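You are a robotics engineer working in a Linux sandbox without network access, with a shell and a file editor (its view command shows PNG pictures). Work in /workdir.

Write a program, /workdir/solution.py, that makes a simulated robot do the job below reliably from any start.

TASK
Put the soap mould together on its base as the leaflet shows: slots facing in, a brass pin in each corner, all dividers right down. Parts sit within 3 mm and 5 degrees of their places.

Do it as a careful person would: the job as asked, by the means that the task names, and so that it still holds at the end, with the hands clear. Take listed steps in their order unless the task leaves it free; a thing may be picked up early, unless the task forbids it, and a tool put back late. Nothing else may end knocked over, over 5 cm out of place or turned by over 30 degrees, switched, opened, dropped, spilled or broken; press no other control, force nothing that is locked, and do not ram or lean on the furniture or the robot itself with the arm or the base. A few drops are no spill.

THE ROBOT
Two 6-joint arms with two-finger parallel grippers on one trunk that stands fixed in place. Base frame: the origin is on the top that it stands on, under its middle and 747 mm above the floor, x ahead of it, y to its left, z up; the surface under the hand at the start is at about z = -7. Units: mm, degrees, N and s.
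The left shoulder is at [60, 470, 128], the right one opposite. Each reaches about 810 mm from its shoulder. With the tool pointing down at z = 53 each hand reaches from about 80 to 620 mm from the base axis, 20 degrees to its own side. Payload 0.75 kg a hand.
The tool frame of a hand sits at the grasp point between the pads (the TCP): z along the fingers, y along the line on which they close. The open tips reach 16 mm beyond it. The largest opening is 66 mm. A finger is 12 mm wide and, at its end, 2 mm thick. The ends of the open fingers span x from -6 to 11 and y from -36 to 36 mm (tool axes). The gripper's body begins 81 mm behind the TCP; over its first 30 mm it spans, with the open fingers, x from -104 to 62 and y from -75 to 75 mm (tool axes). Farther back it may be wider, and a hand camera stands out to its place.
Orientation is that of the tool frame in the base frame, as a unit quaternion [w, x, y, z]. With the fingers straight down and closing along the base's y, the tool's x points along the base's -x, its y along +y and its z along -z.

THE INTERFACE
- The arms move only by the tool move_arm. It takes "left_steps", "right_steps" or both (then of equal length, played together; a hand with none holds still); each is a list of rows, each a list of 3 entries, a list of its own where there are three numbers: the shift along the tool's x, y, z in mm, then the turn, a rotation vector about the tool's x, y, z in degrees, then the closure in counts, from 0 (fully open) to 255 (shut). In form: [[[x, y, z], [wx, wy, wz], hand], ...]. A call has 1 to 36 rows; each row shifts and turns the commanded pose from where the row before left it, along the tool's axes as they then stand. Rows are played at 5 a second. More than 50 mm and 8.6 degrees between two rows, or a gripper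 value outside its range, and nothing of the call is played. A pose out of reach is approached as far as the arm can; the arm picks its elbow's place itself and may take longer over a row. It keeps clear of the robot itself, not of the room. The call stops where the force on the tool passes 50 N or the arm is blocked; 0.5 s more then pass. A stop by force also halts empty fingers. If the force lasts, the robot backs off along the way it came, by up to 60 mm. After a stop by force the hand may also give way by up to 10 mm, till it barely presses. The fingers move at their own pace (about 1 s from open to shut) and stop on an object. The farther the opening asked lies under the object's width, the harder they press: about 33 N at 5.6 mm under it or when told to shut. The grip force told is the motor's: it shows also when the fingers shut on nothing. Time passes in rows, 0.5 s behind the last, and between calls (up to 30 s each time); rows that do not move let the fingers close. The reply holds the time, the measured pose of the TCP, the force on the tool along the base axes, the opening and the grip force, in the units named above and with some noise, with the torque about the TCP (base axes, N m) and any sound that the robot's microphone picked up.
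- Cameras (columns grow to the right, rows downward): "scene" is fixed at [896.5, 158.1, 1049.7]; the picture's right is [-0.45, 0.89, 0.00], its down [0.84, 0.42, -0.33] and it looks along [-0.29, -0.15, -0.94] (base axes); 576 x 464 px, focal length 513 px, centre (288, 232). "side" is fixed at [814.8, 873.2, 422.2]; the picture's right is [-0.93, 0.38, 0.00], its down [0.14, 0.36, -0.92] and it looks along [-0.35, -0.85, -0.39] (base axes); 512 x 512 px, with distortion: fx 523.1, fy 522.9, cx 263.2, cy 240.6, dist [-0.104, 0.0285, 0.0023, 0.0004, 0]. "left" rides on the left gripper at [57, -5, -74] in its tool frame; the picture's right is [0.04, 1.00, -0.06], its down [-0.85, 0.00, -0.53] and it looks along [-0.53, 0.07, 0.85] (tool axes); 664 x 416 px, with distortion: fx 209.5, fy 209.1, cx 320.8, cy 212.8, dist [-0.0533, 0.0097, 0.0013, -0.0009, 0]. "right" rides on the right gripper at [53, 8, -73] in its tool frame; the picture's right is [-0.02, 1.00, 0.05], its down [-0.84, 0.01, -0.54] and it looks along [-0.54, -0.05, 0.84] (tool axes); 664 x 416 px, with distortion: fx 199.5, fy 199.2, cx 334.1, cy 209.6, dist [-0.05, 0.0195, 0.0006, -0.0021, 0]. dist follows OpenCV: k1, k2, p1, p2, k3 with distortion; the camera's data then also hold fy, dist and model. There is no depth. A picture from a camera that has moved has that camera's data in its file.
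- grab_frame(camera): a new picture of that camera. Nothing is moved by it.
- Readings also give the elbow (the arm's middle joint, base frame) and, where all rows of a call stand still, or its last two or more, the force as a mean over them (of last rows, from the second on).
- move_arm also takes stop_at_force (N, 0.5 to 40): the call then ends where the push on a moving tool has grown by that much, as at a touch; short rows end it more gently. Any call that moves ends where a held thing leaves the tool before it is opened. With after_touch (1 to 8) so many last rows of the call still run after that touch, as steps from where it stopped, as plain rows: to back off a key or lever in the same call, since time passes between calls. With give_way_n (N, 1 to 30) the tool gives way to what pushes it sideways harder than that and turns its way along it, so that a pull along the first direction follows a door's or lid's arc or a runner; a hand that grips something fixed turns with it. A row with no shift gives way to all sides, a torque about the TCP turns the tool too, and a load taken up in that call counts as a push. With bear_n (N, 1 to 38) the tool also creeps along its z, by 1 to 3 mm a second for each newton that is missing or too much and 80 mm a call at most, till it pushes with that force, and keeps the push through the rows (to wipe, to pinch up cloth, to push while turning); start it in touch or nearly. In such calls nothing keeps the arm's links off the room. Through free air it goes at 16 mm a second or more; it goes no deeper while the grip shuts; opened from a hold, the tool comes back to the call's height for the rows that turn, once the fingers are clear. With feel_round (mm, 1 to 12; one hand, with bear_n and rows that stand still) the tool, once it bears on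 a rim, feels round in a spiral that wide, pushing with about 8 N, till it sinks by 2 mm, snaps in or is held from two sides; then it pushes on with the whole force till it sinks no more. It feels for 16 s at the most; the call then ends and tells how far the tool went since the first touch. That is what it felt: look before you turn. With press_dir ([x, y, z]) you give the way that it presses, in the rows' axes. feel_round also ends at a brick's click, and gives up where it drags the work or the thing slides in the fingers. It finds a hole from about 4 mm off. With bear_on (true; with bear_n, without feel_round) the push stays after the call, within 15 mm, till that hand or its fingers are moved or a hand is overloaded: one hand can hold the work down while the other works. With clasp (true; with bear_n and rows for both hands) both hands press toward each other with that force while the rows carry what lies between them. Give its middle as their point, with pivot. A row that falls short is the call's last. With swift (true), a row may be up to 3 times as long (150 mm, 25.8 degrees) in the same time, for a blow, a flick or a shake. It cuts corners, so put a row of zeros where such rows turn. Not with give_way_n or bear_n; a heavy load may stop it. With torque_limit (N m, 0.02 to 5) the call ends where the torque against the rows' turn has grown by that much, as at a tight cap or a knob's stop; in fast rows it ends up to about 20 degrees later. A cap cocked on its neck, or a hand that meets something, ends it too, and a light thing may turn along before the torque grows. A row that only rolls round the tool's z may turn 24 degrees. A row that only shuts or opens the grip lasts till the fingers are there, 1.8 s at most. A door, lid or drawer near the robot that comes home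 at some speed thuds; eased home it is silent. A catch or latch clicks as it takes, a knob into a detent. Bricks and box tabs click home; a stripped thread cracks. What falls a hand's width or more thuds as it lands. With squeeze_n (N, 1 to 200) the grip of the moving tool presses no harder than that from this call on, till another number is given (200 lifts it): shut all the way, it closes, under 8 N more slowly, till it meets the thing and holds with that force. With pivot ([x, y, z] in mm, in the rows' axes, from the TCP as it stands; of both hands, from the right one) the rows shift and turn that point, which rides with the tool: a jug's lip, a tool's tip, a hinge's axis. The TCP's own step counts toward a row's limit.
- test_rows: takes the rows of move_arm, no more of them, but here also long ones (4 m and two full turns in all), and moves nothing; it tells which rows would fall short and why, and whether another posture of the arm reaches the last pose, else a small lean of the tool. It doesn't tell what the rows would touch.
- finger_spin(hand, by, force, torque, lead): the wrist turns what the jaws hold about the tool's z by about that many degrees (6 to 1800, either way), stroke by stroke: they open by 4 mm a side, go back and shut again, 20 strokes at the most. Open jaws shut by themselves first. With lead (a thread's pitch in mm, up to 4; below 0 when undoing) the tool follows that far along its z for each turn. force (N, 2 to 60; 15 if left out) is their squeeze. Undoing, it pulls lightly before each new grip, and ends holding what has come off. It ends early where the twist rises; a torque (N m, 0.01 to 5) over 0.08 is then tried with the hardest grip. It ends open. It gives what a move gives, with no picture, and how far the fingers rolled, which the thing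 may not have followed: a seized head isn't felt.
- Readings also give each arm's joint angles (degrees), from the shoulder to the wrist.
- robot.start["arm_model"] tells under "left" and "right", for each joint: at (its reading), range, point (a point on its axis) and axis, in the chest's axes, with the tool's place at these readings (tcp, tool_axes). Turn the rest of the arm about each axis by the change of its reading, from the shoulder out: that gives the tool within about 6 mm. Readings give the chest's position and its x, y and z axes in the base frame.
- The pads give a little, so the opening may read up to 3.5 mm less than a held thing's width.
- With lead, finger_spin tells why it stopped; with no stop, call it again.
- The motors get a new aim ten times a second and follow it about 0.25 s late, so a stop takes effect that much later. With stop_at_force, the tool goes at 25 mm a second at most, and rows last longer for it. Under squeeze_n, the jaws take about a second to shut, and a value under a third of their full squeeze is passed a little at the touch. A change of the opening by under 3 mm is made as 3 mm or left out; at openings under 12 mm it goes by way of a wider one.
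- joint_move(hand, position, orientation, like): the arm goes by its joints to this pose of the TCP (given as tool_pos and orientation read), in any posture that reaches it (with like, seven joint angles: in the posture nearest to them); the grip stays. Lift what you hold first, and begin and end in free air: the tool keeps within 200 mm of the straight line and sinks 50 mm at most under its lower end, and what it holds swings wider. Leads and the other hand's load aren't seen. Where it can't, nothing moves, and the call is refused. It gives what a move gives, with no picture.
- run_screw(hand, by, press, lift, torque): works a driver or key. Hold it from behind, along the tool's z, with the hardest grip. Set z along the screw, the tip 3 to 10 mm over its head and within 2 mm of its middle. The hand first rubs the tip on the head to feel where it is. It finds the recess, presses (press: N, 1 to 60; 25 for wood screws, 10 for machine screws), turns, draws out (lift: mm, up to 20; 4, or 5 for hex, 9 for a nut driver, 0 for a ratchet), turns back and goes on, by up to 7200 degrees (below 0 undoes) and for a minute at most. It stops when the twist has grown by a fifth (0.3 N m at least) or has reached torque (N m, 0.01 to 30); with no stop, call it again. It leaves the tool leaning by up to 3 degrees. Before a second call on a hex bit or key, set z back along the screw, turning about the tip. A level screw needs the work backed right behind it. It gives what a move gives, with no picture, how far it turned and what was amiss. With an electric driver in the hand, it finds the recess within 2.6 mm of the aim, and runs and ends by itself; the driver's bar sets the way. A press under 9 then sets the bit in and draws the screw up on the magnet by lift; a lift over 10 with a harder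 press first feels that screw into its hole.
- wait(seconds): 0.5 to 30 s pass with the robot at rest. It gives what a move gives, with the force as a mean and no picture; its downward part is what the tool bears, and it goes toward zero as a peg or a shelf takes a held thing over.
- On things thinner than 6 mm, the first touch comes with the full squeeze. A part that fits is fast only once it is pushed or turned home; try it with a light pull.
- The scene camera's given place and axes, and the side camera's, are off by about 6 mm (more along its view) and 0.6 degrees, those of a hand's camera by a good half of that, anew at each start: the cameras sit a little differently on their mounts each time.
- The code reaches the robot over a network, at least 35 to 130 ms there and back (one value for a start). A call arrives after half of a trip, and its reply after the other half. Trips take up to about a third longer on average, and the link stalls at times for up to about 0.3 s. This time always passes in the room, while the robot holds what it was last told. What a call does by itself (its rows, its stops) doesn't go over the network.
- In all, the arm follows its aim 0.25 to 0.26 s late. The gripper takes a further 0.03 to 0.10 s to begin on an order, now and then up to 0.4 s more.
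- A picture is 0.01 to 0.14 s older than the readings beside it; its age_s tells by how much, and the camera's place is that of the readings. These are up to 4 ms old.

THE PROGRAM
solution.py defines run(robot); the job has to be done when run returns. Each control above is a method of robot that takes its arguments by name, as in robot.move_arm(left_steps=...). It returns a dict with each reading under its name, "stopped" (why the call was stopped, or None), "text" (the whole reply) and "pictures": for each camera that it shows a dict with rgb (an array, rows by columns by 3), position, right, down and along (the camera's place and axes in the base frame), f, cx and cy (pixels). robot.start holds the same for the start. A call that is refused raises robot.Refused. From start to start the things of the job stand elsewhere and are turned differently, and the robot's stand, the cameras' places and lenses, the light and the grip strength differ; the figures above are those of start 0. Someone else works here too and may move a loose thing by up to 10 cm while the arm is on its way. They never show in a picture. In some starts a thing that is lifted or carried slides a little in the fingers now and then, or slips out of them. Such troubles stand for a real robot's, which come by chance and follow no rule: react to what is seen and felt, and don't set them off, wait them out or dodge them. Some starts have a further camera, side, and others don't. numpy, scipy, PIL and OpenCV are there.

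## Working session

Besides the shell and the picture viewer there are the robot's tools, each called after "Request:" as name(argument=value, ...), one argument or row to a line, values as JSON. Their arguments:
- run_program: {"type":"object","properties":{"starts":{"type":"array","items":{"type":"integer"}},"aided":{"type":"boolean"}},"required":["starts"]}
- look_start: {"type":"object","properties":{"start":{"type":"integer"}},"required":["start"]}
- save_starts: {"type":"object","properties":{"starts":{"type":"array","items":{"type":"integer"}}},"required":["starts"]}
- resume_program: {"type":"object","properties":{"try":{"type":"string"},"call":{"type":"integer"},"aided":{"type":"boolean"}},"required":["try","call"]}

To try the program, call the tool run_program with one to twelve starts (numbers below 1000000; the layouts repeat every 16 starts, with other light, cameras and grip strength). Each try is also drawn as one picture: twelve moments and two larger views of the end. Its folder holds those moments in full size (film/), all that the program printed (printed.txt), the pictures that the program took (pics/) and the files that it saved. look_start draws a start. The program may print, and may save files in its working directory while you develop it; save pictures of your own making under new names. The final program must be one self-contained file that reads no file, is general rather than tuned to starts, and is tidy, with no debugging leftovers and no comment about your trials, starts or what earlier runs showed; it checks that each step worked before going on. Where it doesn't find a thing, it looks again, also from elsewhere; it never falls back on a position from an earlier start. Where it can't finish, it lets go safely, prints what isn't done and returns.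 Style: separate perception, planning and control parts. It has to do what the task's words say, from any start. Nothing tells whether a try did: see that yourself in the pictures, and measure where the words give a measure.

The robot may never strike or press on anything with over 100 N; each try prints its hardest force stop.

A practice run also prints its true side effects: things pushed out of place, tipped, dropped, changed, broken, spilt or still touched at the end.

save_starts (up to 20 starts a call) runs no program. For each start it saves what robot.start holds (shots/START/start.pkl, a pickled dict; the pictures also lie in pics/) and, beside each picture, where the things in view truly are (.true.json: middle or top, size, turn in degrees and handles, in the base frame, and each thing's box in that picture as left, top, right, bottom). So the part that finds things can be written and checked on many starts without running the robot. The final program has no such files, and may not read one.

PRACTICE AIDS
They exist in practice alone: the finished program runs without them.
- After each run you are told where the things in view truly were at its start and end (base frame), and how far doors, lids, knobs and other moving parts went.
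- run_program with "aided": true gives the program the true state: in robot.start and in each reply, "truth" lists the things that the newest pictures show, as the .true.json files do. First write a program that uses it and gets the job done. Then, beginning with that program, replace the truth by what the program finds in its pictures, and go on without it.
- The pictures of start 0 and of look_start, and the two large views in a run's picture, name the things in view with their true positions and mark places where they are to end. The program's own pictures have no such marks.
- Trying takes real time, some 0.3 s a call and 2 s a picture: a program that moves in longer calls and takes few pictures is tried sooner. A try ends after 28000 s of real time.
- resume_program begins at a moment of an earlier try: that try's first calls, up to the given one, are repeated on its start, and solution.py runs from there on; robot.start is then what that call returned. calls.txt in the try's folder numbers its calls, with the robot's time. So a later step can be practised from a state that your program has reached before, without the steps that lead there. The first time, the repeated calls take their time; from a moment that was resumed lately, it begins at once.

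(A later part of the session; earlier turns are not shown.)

```bash
cd /workdir && cat src/c_vision.py src/d_calibration.py
```

```text
# ======================================================================================================
# Perception: fitting the models' edges to pictures
# ======================================================================================================

# Typical colour of each material: on a face that looks up, and on a side.
PALETTE = np.array([[(226, 186, 135), (140, 105, 68)], [(238, 236, 236), (165, 162, 160)],
                    [(78, 104, 136), (44, 58, 76)], [(120, 72, 64), (70, 38, 32)],
                    [(215, 165, 68), (140, 105, 38)], [(42, 32, 26), (42, 32, 26)],
                    [(42, 40, 40), (42, 40, 40)], [(175, 165, 152), (165, 155, 142)],
                    [(185, 155, 110), (185, 155, 110)]], np.float32)


def tone(rgb):
    """Log brightness and two log colour ratios: steps in them do not depend on exposure or cast."""
    log = np.log(np.asarray(rgb, np.float32) + 14)
    return log @ np.array([[1 / 3, 1.8, 0], [1 / 3, -1.8, -1.5], [1 / 3, 0, 1.5]], np.float32)


def likeness(step, expected):
    """How well a tone step across an edge agrees with the expected one, from 0 to 1."""
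    size = np.sqrt((expected ** 2).sum(-1)) + 1e-3
    along = (step * expected).sum(-1) / size
    across = np.maximum((step ** 2).sum(-1) - along ** 2, 0)
    strength = np.clip(along / (0.08 + 0.5 * size), 0, 1)
    return strength ** 2 * np.exp(-across / (2 * (0.06 + 0.42 * np.abs(along)) ** 2))


def lookup(image, pixels):
    if not len(pixels):
        return np.zeros(pixels.shape[:-1] + image.shape[2:], image.dtype)
    flat = np.ascontiguousarray(pixels, np.float32).reshape(len(pixels), -1, 2)
    found = cv2.remap(image, flat, None, cv2.INTER_LINEAR, borderMode=cv2.BORDER_REPLICATE)
    return found.reshape(pixels.shape[:-1] + image.shape[2:])


class Node:
    """Something with a pose, which may ride on another node and may have a shape."""

    def __init__(self, kind, pose, shape=None, parent=None):
        self.kind, self.shape, self.parent = kind, shape, parent
        self.pose = pose

    @property
    def pose(self):
        return self.local if self.parent is None else self.parent.pose @ self.local

    @pose.setter
    def pose(self, pose):
        self.local = pose if self.parent is None else inverse(self.parent.pose) @ pose

    @property
    def centre(self):
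        return self.pose[:3, 3] if self.shape is None else apply(self.pose, self.shape.centre)

    def ride_on(self, parent):
        pose = self.pose
        self.parent = parent
        self.pose = pose

    def follows(self, other):
        return self is other or (self.parent is not None and self.parent.follows(other))


class Freedom:
    """How far a node may be from where it is believed to be: six spreads, in a frame of choice."""

    def __init__(self, node, spread, axes=None):
        self.node, self.spread = node, np.array(spread, float)
        axes = frame(node.pose[:3, :3], node.centre) if axes is None else axes
        self.offset = inverse(node.pose) @ axes
        self.restart(node.local)

    def restart(self, local):
        self.start = local
        self.set(np.zeros(6))

    def set(self, twist):
        self.twist = twist
        self.node.local = self.start @ self.offset @ from_twist(twist) @ inverse(self.offset)

    def motion(self, points):
        """How the points move with each of the six freedoms."""
        axes = self.node.pose @ self.offset
        directions = axes[:3, :3].T
        swing = np.cross(directions[None], (points - axes[:3, 3])[:, None]) * np.pi / 180
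        return np.concatenate([np.broadcast_to(directions, swing.shape), swing], 1)


def camera_pose(picture):
    axes = np.array([picture['right'], picture['down'], picture['along']], float).T
    return frame(Rotation.from_matrix(axes).as_matrix(), picture['position'])


class View:
    """A picture, its lens and the node of its camera."""

    def __init__(self, picture, camera):
        self.camera = camera
        self.rgb = cv2.GaussianBlur(np.asarray(picture['rgb'], np.float32), (0, 0), 0.6)
        self.tone = tone(self.rgb)
        self.size = np.array(self.rgb.shape[1::-1])
        self.focal = np.array([picture['f'], picture.get('fy', picture['f'])])
        self.middle = np.array([picture['cx'], picture['cy']]) - 0.5
        self.lens = np.array(picture.get('dist', np.zeros(5)), float)
        self.blind = np.zeros(self.rgb.shape[:2], np.uint8)

    def distort(self, flat):
        k1, k2, p1, p2, k3 = self.lens
        x, y = flat[..., 0], flat[..., 1]
        r = np.minimum(x * x + y * y, 5.0)
        gain = 1 + r * (k1 + r * (k2 + r * k3))
        return np.stack([x * gain + 2 * p1 * x * y + p2 * (r + 2 * x * x),
                         y * gain + 2 * p2 * x * y + p1 * (r + 2 * y * y)], -1) * self.focal + self.middle

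    def project(self, points):
        local = apply(inverse(self.camera.pose), points)
        flat = np.clip(local[..., :2] / np.maximum(local[..., 2:], 1e-3), -5, 5)
        return self.distort(flat)

    def rays(self, pixels):
        flat = (pixels - self.middle) / self.focal
        for _ in range(8):
            flat = flat + (pixels - self.distort(flat)) / self.focal * 0.8
        return unit(np.c_[flat, np.ones(len(flat))] @ self.camera.pose[:3, :3].T)

    def on_level(self, pixels, height):
        rays = self.rays(np.asarray(pixels, float))
        return self.eye + rays * (height - self.eye[2]) / np.minimum(rays[:, 2:], -1e-3)

    def sees(self, pixels):
        inside = ((pixels > 3) & (pixels < self.size - 4)).all(-1)
        index = np.clip(pixels, 0, self.size - 1).astype(int)
        return inside & (self.blind[index[..., 1], index[..., 0]] == 0)

    @property
    def eye(self):
        return self.camera.pose[:3, 3]

    @cached_property
    def segments(self):
        """The ends of the straight edges in brightness and in blueness."""
        planes = self.rgb.mean(2), np.clip(150 + 90 * self.tone[..., 2], 0, 255)
        found = [cv2.createLineSegmentDetector().detect(plane.astype(np.uint8))[0] for plane in planes]
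        ends = np.vstack([np.zeros((0, 2, 2))] + [f.reshape(-1, 2, 2) for f in found if f is not None])
        return ends[self.sees(ends.mean(1)) & (length(ends[:, 1] - ends[:, 0]) > 12)].reshape(-1, 2)


class HandView(View):
    """A picture from a hand's camera, with the state of the arm that took it."""

    def __init__(self, picture, arm):
        super().__init__(picture, Node('camera', np.eye(4), parent=arm.root))
        self.arm, self.reading, self.width = arm, arm.reading, arm.width
        self.place()

    def place(self):
        """Puts the camera where the arm's calibration has it, and masks the fingers."""
        tool = self.arm.root.pose @ self.arm.linkage.tool(self.reading + self.arm.offsets)
        self.camera.pose = tool @ self.arm.mount
        self.blind[:] = 0
        for solid in whole_fingers(self.width):
            pixels = self.project(apply(tool, solid.corners))
            cv2.fillConvexPoly(self.blind, cv2.convexHull(pixels.round().astype(np.int32)), 1)
        self.blind = cv2.dilate(self.blind, np.ones((7, 7), np.uint8))


def cast(bodies, eye, rays):
    """Depth, body index, material and face normal of what each ray meets first."""
    depth, index = np.full(len(rays), np.inf), np.full(len(rays), -1)
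    material, normal = np.full(len(rays), TABLE), np.tile(UP, (len(rays), 1))
    for k, body in enumerate(bodies):
        pose = body.pose
        hit, t, stuff, face = body.shape.cast(apply(inverse(pose), eye), rays @ pose[:3, :3])
        nearer = t < depth[hit]
        hit = hit[nearer]
        depth[hit], index[hit], material[hit] = t[nearer], k, stuff[nearer]
        normal[hit] = face[nearer] @ pose[:3, :3].T
    return depth, index, material, normal


def palette_in(view, bodies):
    """The materials' tones at this picture's exposure, with the table's taken from the picture."""
    grid = np.mgrid[8:view.size[0]:16, 8:view.size[1]:16].reshape(2, -1).T.astype(float)
    grid = grid[view.sees(grid)]
    _, _, material, normal = cast(bodies, view.eye, view.rays(grid))
    seen = lookup(view.rgb, grid)
    known = np.isin(material, (BLUE, RED, WOOD)) & (normal[:, 2] > 0.6)
    gain = np.median(seen[known].sum(1) / PALETTE[material[known], 0].sum(1)) if known.sum() > 10 else 1.0
    colours = np.minimum(PALETTE * np.clip(gain, 0.6, 1.8), 255)
    stands = np.reshape([body.centre for body in bodies if body.kind in THICKNESS], (-1, 1, 3))
    table = (material == TABLE) & (length(view.on_level(grid, 0) - stands) < 215).any(0)
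    if table.sum() > 10:
        colours[TABLE] = 0.95 * np.median(seen[table], 0)
    return tone(colours)


class Outline:
    """Points on the bodies' visible edges in one view, with the tone step expected across each."""

    def __init__(self, view, bodies, wanted=None, spacing=4.0):
        self.view, self.bodies = view, bodies
        found = [self._sample(view, body, k, spacing) for k, body in enumerate(bodies)
                 if wanted is None or body in wanted]
        points, tangents, owner = (np.concatenate(a) for a in zip(*found))
        sight = points - view.eye
        distance = np.linalg.norm(sight, axis=1)
        side = unit(np.cross(sight, tangents)) * distance[:, None] / view.focal[0]
        rays = unit(np.concatenate([sight + k * side for k in (-1.2, 1.2, -0.1, 0.1)]))
        depth, index, material, normal = (a.reshape((4, len(points)) + a.shape[1:])
                                          for a in cast(bodies, view.eye, rays))
        tones = palette_in(view, bodies)
        lit = np.clip(normal[..., 2:], 0, 1)
        shade = tones[material, 0] * lit + tones[material, 1] * (1 - lit)
        self.shiny = (material[:2] == BRASS).any(0)
        step = (shade[1] - shade[0]) * self.channels
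        size = np.linalg.norm(step, axis=1)
        keep = (depth[2:].min(0) > distance - 2.5) & (index[2:] == owner).any(0) & (size > 0.12)
        keep &= ((shade[3] - shade[2]) * step).sum(1) > 0.5 * size ** 2
        self.points, self.side, self.owner, self.step = points, side, owner, step.astype(np.float32)
        self.poses = [body.pose for body in bodies]
        self.restrict(keep)

    @staticmethod
    def _sample(view, body, index, spacing):
        points, tangents, first, second = body.shape.edge_points
        pose = body.pose
        sight = apply(inverse(pose), view.eye) - points
        a, b = (sight * first).sum(1) > 0, (sight * second).sum(1) > 0
        shown = (a ^ b) | (a & ((first * second).sum(1) < 0.85))
        points, tangents = apply(pose, points[shown]), tangents[shown] @ pose[:3, :3].T
        pixels = view.project(points)
        run = length(view.project(points + tangents) - pixels) * view.sees(pixels)
        chosen = np.diff(np.floor(np.cumsum(run) / spacing), prepend=0) > 0
        return points[chosen], tangents[chosen], np.full(chosen.sum(), index)

    def __len__(self):
        return len(self.points)

    @property
    def channels(self):
        """The tones that count at each point. Brass may be of any brightness, but is always yellow."""
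        return np.where(self.shiny[:, None], np.float32([0, 0, 1]), np.float32(1))

    def restrict(self, keep):
        self.points, self.side, self.owner, self.step, self.shiny = (
            a[keep] for a in (self.points, self.side, self.owner, self.step, self.shiny))

    def of(self, body):
        return self.owner == self.bodies.index(body)

    def update(self):
        """Follows the bodies' present poses; gives the points' pixels and the edges' normals there."""
        for k, body in enumerate(self.bodies):
            mine, pose = self.owner == k, body.pose
            self.points[mine] = apply(pose @ inverse(self.poses[k]), self.points[mine])
            self.poses[k] = pose
        pixels = self.view.project(self.points)
        along = np.cross(self.side, unit(self.points - self.view.eye))
        tangent = unit(self.view.project(self.points + along) - pixels)
        return pixels, np.c_[-tangent[:, 1], tangent[:, 0]]

    def flow(self, freedom):
        """Pixels that each point moves for a unit of each of the six freedoms."""
        moved = np.array([body.follows(freedom.node) for body in self.bodies], float)[self.owner]
        moved -= self.view.camera.follows(freedom.node)
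        flow, mine = np.zeros((len(self), 6, 2)), moved != 0
        points = self.points[mine][:, None]
        nudged = points + 0.01 * freedom.motion(self.points[mine]) * moved[mine, None, None]
        flow[mine] = 100 * (self.view.project(nudged) - self.view.project(points))
        return flow

    def candidates(self, reach):
        """For each point, offsets along its normal where the picture has an edge, and their merit."""
        pixels, normals = self.update()
        offsets = np.arange(-reach - 2, reach + 2.1, 0.5)
        line = pixels[:, None] + offsets[:, None] * normals[:, None]
        tangent = (normals[:, ::-1] * [1, -1])[:, None]
        profile = sum(lookup(self.view.rgb, line + k * tangent) for k in (-1, 0, 1)) / 3
        tones = tone(profile) * self.channels[:, None]
        profile[self.shiny] = 100 * tones[self.shiny]
        merit = likeness(tones[:, 7:-1] - tones[:, 1:-7], self.step[:, None])
        slope = np.linalg.norm(profile[:, 2:] - profile[:, :-2], axis=2)
        before, here, after = slope[:, 2:-4], slope[:, 3:-3], slope[:, 4:-2]
        peak = (here >= before) & (here > after) & (here > 3)
        fine = 0.25 * (before - after) / np.minimum(before - 2 * here + after, -1e-6)
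        return offsets[4:-4] + np.where(peak, fine, 0), merit * peak, normals

    def support(self):
        """For each point, how well the picture shows an edge right there."""
        if not len(self):
            return np.zeros(0)
        offsets, merit, _ = self.candidates(2)
        return (np.minimum(merit * 2.5, 1) * np.exp(-(offsets / 1.5) ** 4)).max(1)


def search(outlines, freedom, reach=24, tries=1500):
    """Coarse search, within `reach` pixels, for the pose of one node that suits the pictures best."""
    rng = np.random.default_rng(0)
    cell, half = max(1.0, reach / 16), min(16, int(reach))
    size = 2 * half + 1
    grid = np.mgrid[-half:half + 1, -half:half + 1].reshape(2, -1).T[:, ::-1] * cell
    patches, flows = [], []
    for outline in outlines:
        pixels, normals = outline.update()
        flow = outline.flow(freedom)
        mine = rng.permutation(np.flatnonzero(flow.any((1, 2))))[:360 // len(outlines)]
        if len(mine):
            spots, probe = pixels[mine, None] + grid, normals[mine, None] * (0.5 + cell * 0.7)
            step = lookup(outline.view.tone, spots + probe) - lookup(outline.view.tone, spots - probe)
            step *= outline.channels[mine, None]
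            patches.append(likeness(step, outline.step[mine, None]).reshape(-1, size, size))
            flows.append(flow[mine] / cell)
    if not patches:
        return
    patches, flow = np.concatenate(patches), np.concatenate(flows).astype(np.float32)
    patches[:, [0, -1]] = patches[:, :, [0, -1]] = 0
    first = np.arange(len(flow)) * size * size
    trials = rng.normal(size=(tries, 6)) * freedom.spread
    for blur, shrink in ((2.5, 0.35), (1.6, 0.18), (1.0, 0.1), (0.6, 0.05), (0.5, 0.0)):
        trials[0] = freedom.twist
        smooth = cv2.GaussianBlur(patches.reshape(-1, size), (0, 0), blur).ravel() * (0.6 + blur * 0.7)
        moves = np.tensordot((trials - freedom.twist).astype(np.float32), flow, (1, 1))
        cells = np.clip(moves + half + 0.5, 0, size - 1).astype(np.int32)
        score = smooth[first + cells[..., 1] * size + cells[..., 0]].mean(1)
        score -= 0.003 * ((trials / freedom.spread) ** 2).sum(1)
        best = trials[np.argsort(-score)[:20]]
        jitter = rng.normal(size=(400, 6)) * np.where(rng.random((400, 6)) < 0.1, 1.0, shrink)
        trials = np.vstack([best[:1], best, np.repeat(best, 20, 0) + jitter * freedom.spread])
    freedom.set(best[0])


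def refine(outlines, freedoms, widths=(2.5, 1.8, 1.2, 0.9, 0.7)):
    """Robust least squares on the edges; gives the covariance that remains."""
    spread = np.concatenate([f.spread for f in freedoms])
    information = np.diag(spread ** -2)
    for width in widths:
        twist = np.concatenate([f.twist for f in freedoms])
        rows = []
        for outline in filter(len, outlines):
            offsets, merit, normals = outline.candidates(np.ceil(2.5 * width))
            slopes = np.hstack([np.einsum('nkc,nc->nk', outline.flow(f), normals) for f in freedoms])
            contrast = np.clip(np.linalg.norm(outline.step, axis=1) / 0.8, 0.2, 1)
            rows.append((offsets, merit, slopes, contrast))
        if not rows:
            break
        offsets, merit, slopes, contrast = (np.concatenate(a) for a in zip(*rows))
        change = np.zeros(len(spread))
        for _ in range(4):
            vote = merit * np.exp(-0.5 * ((offsets - (slopes @ change)[:, None]) / width) ** 2)
            pick = np.arange(len(vote)), vote.argmax(1)
            weight = contrast * vote[pick] / (vote[pick] + 0.15) / (1 + width ** 2)
            information = (slopes.T * weight) @ slopes + np.diag(spread ** -2)
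            change = np.linalg.solve(information, slopes.T @ (weight * offsets[pick]) - twist / spread ** 2)
        for freedom, value in zip(freedoms, (twist + change).reshape(-1, 6)):
            freedom.set(value)
    return np.linalg.inv(information)


# ======================================================================================================
# Perception: calibrating the arms and the cameras on the things themselves
# ======================================================================================================

JOINT_SPREAD = np.array([1.2, 1.2, 1.2, 2.5, 1.5, 2.5])
MOUNT_SPREAD = np.array([2.5, 2.5, 3.5, 0.25, 0.25, 0.25])
FIXED_CAMERA_SPREAD = np.array([5.0, 5.0, 9.0, 0.5, 0.5, 0.5])


def whitening(covariance, floor):
    return np.linalg.cholesky(np.linalg.inv(covariance + np.diag(np.repeat(floor, 3) ** 2))).T


def mount_from_fingers(arm, views):
    """Where the hand's camera sits, going by the fingertips in its pictures, and how sure that is."""
    camera = Node('camera', arm.given_mount)
    freedom = Freedom(camera, MOUNT_SPREAD)
    bare = [copy.copy(view) for view in views]
    for view in bare:
        view.camera, view.blind = camera, np.zeros_like(view.blind)
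    hands = [Node('fingers', np.eye(4), fingertip_shape(view.width)) for view in bare]
    for widths in ((8, 6, 4), (3, 2, 1.5, 1)):
        outlines = [Outline(view, [hand], spacing=3) for view, hand in zip(bare, hands)]
        for outline in outlines:
            outline.restrict(outline.points[:, 2] > -25)
        covariance = refine(outlines, [freedom], widths)
    return freedom.twist, whitening(covariance, (0.4, 0.1))


def sightings(view, world, doubt):
    """The poses of the base and the boards as one camera sees them, each with its weight."""
    bodies = world.bodies
    camera = Freedom(view.camera, np.repeat(doubt, 3))
    search([Outline(view, bodies)], camera, reach=min(36, 10 + 10 * doubt[1]))
    refine([Outline(view, bodies)], [camera], (3, 2, 1.5))
    outline = Outline(view, bodies, spacing=3)
    shown = [body for body in world.stands if outline.of(body).sum() > 50]
    freedoms = [Freedom(body, np.repeat((8, 3), 3), body.pose) for body in shown]
    found = []
    if shown:
        covariance = refine([outline], freedoms)
        support = outline.support()
        for k, (body, freedom) in enumerate(zip(shown, freedoms)):
            if support[outline.of(body)].mean() > 0.4:
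                block = covariance[6 * k:6 * k + 6, 6 * k:6 * k + 6]
                found.append((view, body, inverse(view.camera.pose) @ body.pose, whitening(4 * block, (0.4, 0.1))))
            freedom.set(np.zeros(6))
    return found


class Calibration:
    """The joints' offsets, the cameras' true places, the table's height and the size of the parts."""

    def __init__(self, world, arms, fixed_views, hand_views):
        self.world, self.arms, self.fixed_views, self.hand_views = world, arms, fixed_views, hand_views
        self.given = np.array([arm.given_mount for arm in arms] + [view.camera.pose for view in fixed_views])
        priors = [mount_from_fingers(arm, [view for view in hand_views if view.arm is arm]) for arm in arms]
        priors += [(np.zeros(6), np.diag(1 / FIXED_CAMERA_SPREAD))] * len(fixed_views)
        self.expected, self.trust = (np.array(a) for a in zip(*priors))
        places = [(*body.pose[:2, 3], heading(body.pose)) for body in world.stands]
        self.values = np.r_[np.zeros(12), self.expected.ravel(), np.ravel(places), world.table, 100 * world.scale]

    def unpack(self, values):
        offsets, cameras, places, (table, percent) = np.split(values, [12, 12 + self.expected.size, -2])
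        x, y, yaw = places.reshape(-1, 3).T
        tops = table + np.array([THICKNESS[body.kind] for body in self.world.stands]) * percent / 100
        return offsets.reshape(2, 6), cameras.reshape(-1, 6), shift(x, y, tops) @ turn('z', yaw), table, percent / 100

    def adopt(self):
        offsets, twists, poses, self.world.table, scale = self.unpack(self.values)
        cameras = self.given @ from_twist(twists)
        self.world.resize(scale)
        for body, pose in zip(self.world.stands, poses):
            body.pose = pose
        for arm, offset, mount in zip(self.arms, offsets, cameras):
            arm.calibrate(offset, mount)
        for view, pose in zip(self.fixed_views, cameras[2:]):
            view.camera.pose = pose
        for view in self.hand_views:
            view.place()

    def solve(self, found):
        """Fits all values to the sightings; gives each sighting's misfit."""
        views, bodies, seen, weights = zip(*found)
        seen, weights = np.array(seen), np.array(weights)
        body_of = [self.world.stands.index(body) for body in bodies]
        camera_of = np.array([(self.arms + self.fixed_views).index(getattr(view, 'arm', view)) for view in views])
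        readings = np.array([getattr(view, 'reading', np.zeros(6)) for view in views])

        def residuals(values):
            offsets, twists, poses, _, scale = self.unpack(values)
            cameras = (self.given @ from_twist(twists))[camera_of]
            for k, arm in enumerate(self.arms):
                mine = camera_of == k
                cameras[mine] = arm.linkage.tool(readings[mine] + offsets[k]) @ cameras[mine]
            measured = cameras @ frame(seen[:, :3, :3], seen[:, :3, 3] * scale / self.world.scale)
            misfit = np.einsum('nij,nj->ni', weights, to_twist(inverse(measured) @ poses[body_of]))
            size = (misfit ** 2).sum(1, keepdims=True) / 16 + 1e-9
            return np.vstack([misfit * np.sqrt(np.log1p(size) / size), offsets / JOINT_SPREAD,
                              np.einsum('nij,nj->ni', self.trust, twists - self.expected)]).ravel()

        result = least_squares(residuals, self.values, x_scale='jac', ftol=1e-4, max_nfev=40)
        self.values = result.x
        return length(result.fun.reshape(-1, 6)[:len(found)])

    def run(self):
        """Calibrates; tells whether enough pictures of each hand agree with the outcome."""
        self.adopt()
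        for doubt in ((10, 3), (4, 1), (1.5, 0.4)):
            found = [s for view in self.fixed_views for s in sightings(view, self.world, (2, 0.2))]
            found += [s for view in self.hand_views for s in sightings(view, self.world, doubt)]
            if not found:
                return False
            misfit = self.solve(found)
            self.adopt()
        agreeing = {sighting[0] for sighting, size in zip(found, misfit) if size < 5}
        return all(sum(view.arm is arm and view in agreeing for view in self.hand_views) >= 5 for arm in self.arms)
```

```bash
cd /workdir && cat src/a_geometry.py src/b_models.py
```

```text
"""Assembles the soap mould: long walls, short walls, corner pins, long divider, cross dividers.

The file has five parts: geometry and part models, perception, planning, control and the job itself.
Lengths are in mm and angles in degrees.
"""
import copy
import itertools
from collections import namedtuple
from dataclasses import dataclass, replace
from functools import cache, cached_property

import cv2
import numpy as np
from scipy.optimize import least_squares
from scipy.spatial import ConvexHull
from scipy.spatial.transform import Rotation

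# ======================================================================================================
# Geometry
# ======================================================================================================

UP = np.array([0.0, 0.0, 1.0])


def unit(v):
    v = np.asarray(v, float)
    return v / (np.linalg.norm(v, axis=-1, keepdims=True) + 1e-12)


def frame(rotation, origin=(0, 0, 0)):
    """A pose as a 4 x 4 matrix. Like most helpers here, it also takes whole arrays of them."""
    pose = np.zeros(np.broadcast_shapes(np.shape(rotation)[:-2], np.shape(origin)[:-1]) + (4, 4))
    pose[..., :3, :3], pose[..., :3, 3], pose[..., 3, 3] = rotation, origin, 1
    return pose


def move(vector):
    return frame(np.eye(3), vector)


def shift(x=0.0, y=0.0, z=0.0):
    return move(np.stack(np.broadcast_arrays(x, y, z), -1))


def turn(axis, degrees):
    """A rotation about the x, y or z axis."""
    i, j = {'x': (1, 2), 'y': (2, 0), 'z': (0, 1)}[axis]
    c, s = np.cos(np.radians(degrees)), np.sin(np.radians(degrees))
    pose = np.tile(np.eye(4), c.shape + (1, 1))
    pose[..., i, i], pose[..., i, j], pose[..., j, i], pose[..., j, j] = c, -s, s, c
    return pose


def inverse(pose):
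    return np.linalg.inv(pose)


def apply(pose, points):
    points = np.asarray(points, float)
    origin = pose[..., :3, 3] if points.ndim == 1 else pose[..., None, :3, 3]
    return points @ np.swapaxes(pose[..., :3, :3], -1, -2) + origin


def from_twist(twist):
    twist = np.array(twist, float)
    return frame(Rotation.from_rotvec(twist[..., 3:], degrees=True).as_matrix(), twist[..., :3])


def to_twist(pose):
    return np.concatenate([pose[..., :3, 3], Rotation.from_matrix(pose[..., :3, :3]).as_rotvec(degrees=True)], -1)


def between(start, end, shares):
    """Poses on the straight way from one pose to another."""
    return start @ from_twist(np.multiply.outer(shares, to_twist(inverse(start) @ end)))


def combinations(*values):
    """One flat array for each list of values, together running through all their combinations."""
    return [a.ravel() for a in np.meshgrid(*values, indexing='ij')]


def length(v):
    return np.linalg.norm(v, axis=-1)


def angle_between(a, b):
    return np.degrees(np.arccos(np.clip(np.sum(unit(a) * unit(b), axis=-1), -1, 1)))


def wrap(degrees, period=360.0):
    return (degrees + period / 2) % period - period / 2


def heading(pose):
    return np.degrees(np.arctan2(pose[..., 1, 0], pose[..., 0, 0]))


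def align(a, b):
    """The smallest rotation that takes direction a to direction b."""
    return from_twist(np.r_[0, 0, 0, unit(np.cross(a, b)) * angle_between(a, b)])


WOOD, WHITE, BLUE, RED, BRASS, HOLE, BLACK, PAPER, TABLE = range(9)


class Solid:
    """A convex body between two outlines with equally many corners."""

    def __init__(self, lower, upper, material):
        lower, upper = np.asarray(lower, float), np.asarray(upper, float)
        n = len(lower)
        self.material = material
        self.corners = np.vstack([lower, upper])
        faces = [[i, (i + 1) % n, (i + 1) % n + n, i + n] for i in range(n)]
        faces += [list(range(n)), list(range(n, 2 * n))]
        middle = self.corners.mean(0)
        planes = []
        for face in faces:
            p = self.corners[face] - self.corners[face].mean(0)
            normal = unit(np.cross(p, np.roll(p, -1, 0)).sum(0))
            normal *= np.sign(normal @ (self.corners[face[0]] - middle))
            planes.append(np.r_[normal, normal @ self.corners[face[0]]])
        self.planes = np.array(planes)
        links = [link for i in range(n) for link in (
            (i, (i + 1) % n, i, n), (i + n, (i + 1) % n + n, i, n + 1), (i, i + n, i, (i - 1) % n))]
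        self.edges = np.array([[self.corners[a], self.corners[b], self.planes[f, :3], self.planes[g, :3]]
                               for a, b, f, g in links])


def prism(outline, axis, low, high, material):
    """An outline drawn out along an axis; its coordinates are the two other axes, in order."""
    k = 'xyz'.index(axis)
    outline = np.asarray(outline, float)
    return Solid(np.insert(outline, k, low, 1), np.insert(outline, k, high, 1), material)


def box(x, y, z, material):
    return prism([(x[0], y[0]), (x[1], y[0]), (x[1], y[1]), (x[0], y[1])], 'z', z[0], z[1], material)


def cone(x, y, z, radii, material, sides=16):
    a = np.arange(sides) * 2 * np.pi / sides
    rings = [np.c_[x + r * np.cos(a), y + r * np.sin(a), np.full(sides, h)] for r, h in zip(radii, z)]
    return Solid(rings[0], rings[1], material)


class Shape:
    """A union of convex solids."""

    def __init__(self, solids, scale=1.0):
        self.solids = [s.corners * scale for s in solids]
        self.planes = np.vstack([s.planes for s in solids]) * [1, 1, 1, scale]
        counts = [len(s.planes) for s in solids]
        self.first = np.cumsum([0] + counts[:-1])
        self.owner = np.repeat(np.arange(len(solids)), counts)
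        self.materials = np.array([s.material for s in solids])
        self.edges = np.vstack([s.edges for s in solids]) * np.array([scale, scale, 1, 1])[:, None]
        self.corners = np.vstack(self.solids)
        self.low, self.high = self.corners.min(0), self.corners.max(0)
        self.centre = (self.low + self.high) / 2

    @cached_property
    def edge_points(self):
        """Points on the real edges (no seams), with their tangents and the normals on both sides."""
        start, end, first, second = self.edges.transpose(1, 0, 2)
        counts = np.ceil(np.linalg.norm(end - start, axis=1) / 1.5).astype(int)
        edge = np.repeat(np.arange(len(counts)), counts)
        tangents = (end - start)[edge] / counts[edge, None]
        points = start[edge] + tangents * (np.concatenate([np.arange(n) for n in counts]) + 0.5)[:, None]
        first, second = first[edge], second[edge]
        cosine = (first * second).sum(1, keepdims=True)
        beside = [points + 0.02 * a - 0.04 * unit(b - cosine * a) for a, b in ((first, second), (second, first))]
        a, b, beyond = (self.distance(p) < 0 for p in beside + [points + 0.02 * (first + second)])
        real = ~(a | b) | ((a ^ b) & beyond)
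        return points[real], tangents[real], first[real], second[real]

    def cast(self, origin, rays):
        """Which rays hit the shape, and their depth, material and face normal there."""
        with np.errstate(divide='ignore', invalid='ignore'):
            a, b = (self.low - origin) / rays, (self.high - origin) / rays
            leave = np.maximum(a, b).min(1)
            near = np.flatnonzero((np.minimum(a, b).max(1) <= leave) & (leave > 0))
            if not len(near):
                return near, np.zeros(0), near, np.zeros((0, 3))
            slope = self.planes[:, :3] @ rays[near].T
            t = (self.planes[:, 3] - self.planes[:, :3] @ origin)[:, None] / slope
        entering = np.where(slope < 0, t, -np.inf)
        enter = np.maximum.reduceat(entering, self.first)
        leave = np.minimum.reduceat(np.where(slope >= 0, t, np.inf), self.first)
        enter[~((enter < leave) & (enter > 0))] = np.inf
        solid, depth = enter.argmin(0), enter.min(0)
        face = np.where(self.owner[:, None] == solid, entering, -np.inf).argmax(0)
        hit = np.isfinite(depth)
        return near[hit], depth[hit], self.materials[solid[hit]], self.planes[face[hit], :3]

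    def distance(self, points):
        """A lower bound on each point's distance from the shape; negative inside."""
        gaps = self.planes[:, :3] @ points.T - self.planes[:, 3:]
        return np.maximum.reduceat(gaps, self.first).min(0)


# ======================================================================================================
# Models: the mould's parts at their nominal size, the hand and the arm
# ======================================================================================================

BASE, WALL_BOARD, PIN_BOARD, LEAFLET = 'base', 'wall board', 'pin board', 'leaflet'
LONG_WALL, SHORT_WALL, PIN = 'long wall', 'short wall', 'pin'
LONG_DIVIDER, CROSS_DIVIDER = 'long divider', 'cross divider'
WALLS, DIVIDERS = (LONG_WALL, SHORT_WALL), (LONG_DIVIDER, CROSS_DIVIDER)

# A part's frame lies under its middle, x along it and z up; a wall's slots face +y.
# The frames of the base and the boards lie on the face that the walls stand on.
THICKNESS = {BASE: 32.7, WALL_BOARD: 12.0, PIN_BOARD: 12.0, LEAFLET: 0.0}
SLOTS = 45.2 * np.array([-1.5, -0.5, 0.5, 1.5])
WALL_TOP, LUG_TOP, LINER_TOP = 46.0, 22.5, 5.0
PIN_NECK, PIN_TOP, HEAD_RADIUS = 57.3, 71.0, 9.1
HEAD_MIDDLE = (PIN_NECK + PIN_TOP) / 2
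LEAFLET_SLOPE = 63.0
PIN_STOCK = np.array([(95, y, 0.5) for y in (-75, -25, 25, 75)])

# Half the length, half the thickness and the height of each flat part's top face.
SLABS = {LONG_WALL: (112.7, 8, WALL_TOP), SHORT_WALL: (82, 8, WALL_TOP),
         LONG_DIVIDER: (116.5, 2, 40.7), CROSS_DIVIDER: (69.4, 2, 40.5)}

# The places of the parts on the base, as x, y, z and heading, in the leaflet's order.
SEATS = {
    LONG_WALL: [(0, -74, 0.5, 0), (0, 74, 0.5, 180)],
    SHORT_WALL: [(121, 0, 0.8, 90), (-121, 0, 0.8, -90)],
    PIN: [(x, y, WALL_TOP + 1.2 - PIN_NECK, 0) for x in (-121, 121) for y in (-74, 74)],
    LONG_DIVIDER: [(0, 0, LINER_TOP, 0)],
    CROSS_DIVIDER: [(x, 0, LINER_TOP, 90) for x in SLOTS],
}

# How far over its place a part first meets what guides it, and the kind of part that this guide is.
ENTRY = {LONG_WALL: 7.3, SHORT_WALL: LUG_TOP, PIN: PIN_NECK, LONG_DIVIDER: 41.0, CROSS_DIVIDER: 41.0}
GUIDE = {LONG_WALL: None, SHORT_WALL: LONG_WALL, PIN: SHORT_WALL, LONG_DIVIDER: SHORT_WALL, CROSS_DIVIDER: LONG_WALL}


def hole(x, y, z):
    return cone(x, y, (z - 1, z + 0.05), (3.7, 3.7), HOLE, 12)


def comb(half, slots, y, z, mouth, material):
    """The teeth that remain between upright slots with flared mouths."""
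    teeth = []
    for a, b in itertools.pairwise([None, *slots, None]):
        left = [(-half, z[1]), (-half, z[0])] if a is None else [
            (a + 4.5, z[1]), (a + 2.6, z[1] - mouth), (a + 2.6, z[0])]
        right = [(half, z[0]), (half, z[1])] if b is None else [
            (b - 2.6, z[0]), (b - 2.6, z[1] - mouth), (b - 4.5, z[1])]
        teeth.append(prism(left + right, 'y', *y, material))
    return teeth


def wall_solids(body, end, slots, lug):
    solids = [box((-body, body), (-8, 4), (0, WALL_TOP), WOOD)] + comb(body, slots, (4, 8), (0, WALL_TOP), 6, WOOD)
    for k in (1, -1):
        solids += [box((k * body, k * end), (-8, 8), lug, WOOD), hole(k * (end - 8), 0, lug[1])]
    return solids


def base_solids():
    solids = [box((-150, 150), (-100, 100), (2 - THICKNESS[BASE], 0), RED),
              box((-112.5, 112.5), (-65.5, 65.5), (-1, LINER_TOP), WHITE)]
    for k in (1, -1):
        for axis, foot, half in (('x', 83, 141), ('y', 130, 86)):
            rim = [(k * foot, 0), (k * (foot + 11), 0), (k * (foot + 11), 7.3), (k * (foot + 3), 7.3)]
            solids.append(prism(rim, axis, -half, half, RED))
    return solids + [hole(x, y, 0) for x, y, _, _ in SEATS[PIN]]


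def leaflet_solids():
    """An A3 sheet that leans back from its foot edge, which runs along x."""
    depth, height = 297 * np.cos(np.radians(LEAFLET_SLOPE)), 297 * np.sin(np.radians(LEAFLET_SLOPE))
    return [prism([(a * depth, a * height), (a * depth + 3, a * height), (b * depth + 3, b * height),
                   (b * depth, b * height)], 'x', -210, 210, PAPER)
            for a, b in itertools.pairwise(np.linspace(0, 1, 15))]


def make_shapes(scale):
    tab = [(-20, 40.5), (20, 40.5), (20, 54.5), (16, 58.5), (-16, 58.5), (-20, 54.5)]
    solids = {
        BASE: base_solids(),
        WALL_BOARD: [box((-135, 135), (-115, 115), (-10.5, 0), BLUE)],
        PIN_BOARD: [box((-125, 125), (-95, 95), (-10.5, 0), BLUE), box((82, 108), (-90, 90), (0, 28.5), BLUE)]
        + [hole(x, y, 28.5) for x, y, _ in PIN_STOCK]
        + [box((x + 3 * k, x + 8 * k), (y - 6, y + 6), (0, 14), BLUE)
           for x, y, k in itertools.product((-100, -55, -10, 35), (-47, 47), (1, -1))],
        LONG_WALL: wall_solids(112.7, 129, SLOTS, (0, LUG_TOP)),
        SHORT_WALL: wall_solids(65.6, 82, [0], (LUG_TOP + 1, WALL_TOP)),
        PIN: [cone(0, 0, z, radii, BRASS) for z, radii in (
            ((0, 6), (1, 2.8)), ((6, PIN_NECK), (2.8, 2.8)), ((PIN_NECK, 69.4), (HEAD_RADIUS, HEAD_RADIUS)),
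            ((69.4, PIN_TOP), (HEAD_RADIUS, 7.5)))],
        LONG_DIVIDER: [box((-116.5, 116.5), (-2, 2), (0, 19.5), WHITE)]
        + comb(116.5, SLOTS, (-2, 2), (19.5, 40.7), 4.3, WHITE),
        CROSS_DIVIDER: [box((k * 2.9, k * 69.4), (-2, 2), (0, 20), WHITE) for k in (1, -1)]
        + [box((-69.4, 69.4), (-2, 2), (20, 40.5), WHITE), prism(tab, 'y', -2, 2, WHITE)],
    }
    return {LEAFLET: Shape(leaflet_solids())} | {kind: Shape(s, scale) for kind, s in solids.items()}


FULL_OPENING = 66.0
FINGERTIP = 14.5
PAD = np.array([3.4, 0.0, 8.5])
POINTING_DOWN = turn('y', 180)

# Balls (x, y, z, radius) that together cover a hand.
HAND_BALLS = np.array([(3.4, 0, 9, 7), (2, 0, -3, 11), (1, 0, -20, 17), (0, 0, -42, 30), (0, 0, -68, 36),
                       (0, 52, -93, 28), (0, -52, -93, 28), (0, 0, -105, 42), (54, 0, -84, 25), (-55, 0, -115, 34),
                       (-92, 0, -112, 28), (0, 0, -145, 44), (0, 0, -195, 44)])


def finger_solids(width, sections):
    """Both fingers, from cross-sections: z, the span in x and the span in y beyond the pad."""
    def ring(side, z, x, y):
        return [(x[i], side * (width / 2 + y[j]), z) for i, j in ((0, 0), (1, 0), (1, 1), (0, 1))]
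    return [Solid(ring(side, *a), ring(side, *b), BLACK) for side in (1, -1) for a, b in itertools.pairwise(sections)]


@cache
def fingertip_shape(width):
    """The straight-edged ends of the fingers."""
    return Shape(finger_solids(width, [(FINGERTIP, (-1.5, 8.3), (-0.5, 0.7)), (-40, (-19.6, 19.6), (4, 23.5))]))


def whole_fingers(width):
    return finger_solids(width, [(FINGERTIP, (-1.5, 8.3), (0, 1.5)), (-22, (-14, 16), (2, 16.5)),
                                 (-36, (-25, 26), (2, 23)), (-50, (-25, 26), (2, 27)), (-81, (-18, 18), (0, 32))])


def palm_solids():
    """The rail, the camera, the bracket across from it and the wrist."""
    rail = [(-20, -75), (20, -75), (33, -40), (33, 40), (20, 75), (-20, 75), (-33, 40), (-33, -40)]
    return [prism(rail, 'z', -106, -81, BLACK),
            prism([(30, -81), (44, -66), (66, -66), (74, -86), (60, -102), (30, -106)], 'y', -20, 20, BLACK),
            prism([(-30, -88), (-104, -93), (-116, -118), (-70, -148), (-30, -140)], 'y', -23, 23, BLACK),
            cone(0, 0, (-225, -100), (42, 42), BLACK, 8)]


@cache
def hand_shape(width):
    return Shape(whole_fingers(width) + palm_solids())


def skin(solids, spacing):
    """Points spread over the faces of convex solids."""
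    points = []
    for solid in solids:
        lower, upper = np.split(solid.corners, 2)
        hubs = [np.broadcast_to(ring.mean(0), ring.shape) for ring in (lower, upper)]
        for a, b in itertools.pairwise([hubs[0], lower, upper, hubs[1]]):
            for ring in np.linspace(a, b, int(2 * length(b - a).max() / spacing) + 2):
                points += [np.linspace(p, q, int(2 * length(q - p) / spacing) + 2)
                           for p, q in zip(ring, np.roll(ring, 1, 0))]
    points = np.vstack([solid.corners for solid in solids] + points)
    return points[np.unique(np.floor(points / spacing), axis=0, return_index=True)[1]]


class Linkage:
    """The kinematics of one arm."""

    UPPER_ARM, FOREARM, HAND, CRANK = 305.9, 300.0, 199.7, 11.3

    def __init__(self, shoulder):
        self.shoulder = np.asarray(shoulder, float)

    def frames(self, joints):
        """The frames behind the six joints; the last is the tool's."""
        q = np.moveaxis(joints, -1, 0)
        links = [move(self.shoulder) @ turn('z', q[0]), turn('y', q[1] + self.CRANK),
                 shift(z=self.UPPER_ARM) @ turn('y', q[2] - self.CRANK), shift(z=self.FOREARM) @ turn('z', q[3]),
                 turn('y', q[4]), turn('z', q[5]) @ shift(z=self.HAND)]
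        return list(itertools.accumulate(links, np.matmul))

    def tool(self, joints):
        return self.frames(joints)[-1]

    def jacobian(self, joints):
        """The tool's shift and turn for one degree of each joint."""
        frames = np.array(self.frames(joints))
        axes = frames[np.arange(6), :3, [2, 1, 1, 2, 1, 2]]
        return np.hstack([np.radians(np.cross(axes, frames[-1, :3, 3] - frames[:, :3, 3])), axes]).T

    def wrist(self, tool):
        """Where the wrist is, seen from the shoulder."""
        return tool[..., :3, 3] - self.HAND * tool[..., :3, 2] - self.shoulder

    def joints(self, tool):
        """The joint angles for a tool pose; out of reach, the arm comes out straight."""
        x, y, z = np.moveaxis(self.wrist(tool), -1, 0)
        a, b = self.UPPER_ARM, self.FOREARM
        swing = np.arctan2(y, x)
        bend = np.arccos(np.clip((x * x + y * y + z * z - a * a - b * b) / (2 * a * b), -1, 1))
        lean = np.arctan2(np.hypot(x, y), z) - np.arctan2(b * np.sin(bend), a + b * np.cos(bend))
        cs, ss, cp, sp = (f(angle)[..., None] for angle in (swing, lean + bend) for f in (np.cos, np.sin))
        outward = cs * tool[..., 0, :3] + ss * tool[..., 1, :3]
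        across = cs * tool[..., 1, :3] - ss * tool[..., 0, :3]
        under, along = cp * outward - sp * tool[..., 2, :3], sp * outward + cp * tool[..., 2, :3]
        angles = [swing, lean, bend, np.arctan2(across[..., 2], under[..., 2]),
                  np.arccos(np.clip(along[..., 2], -1, 1)), np.arctan2(along[..., 1], -along[..., 0])]
        return np.degrees(np.stack(angles, -1)) + [0, -self.CRANK, self.CRANK, 0, 0, 0]
```

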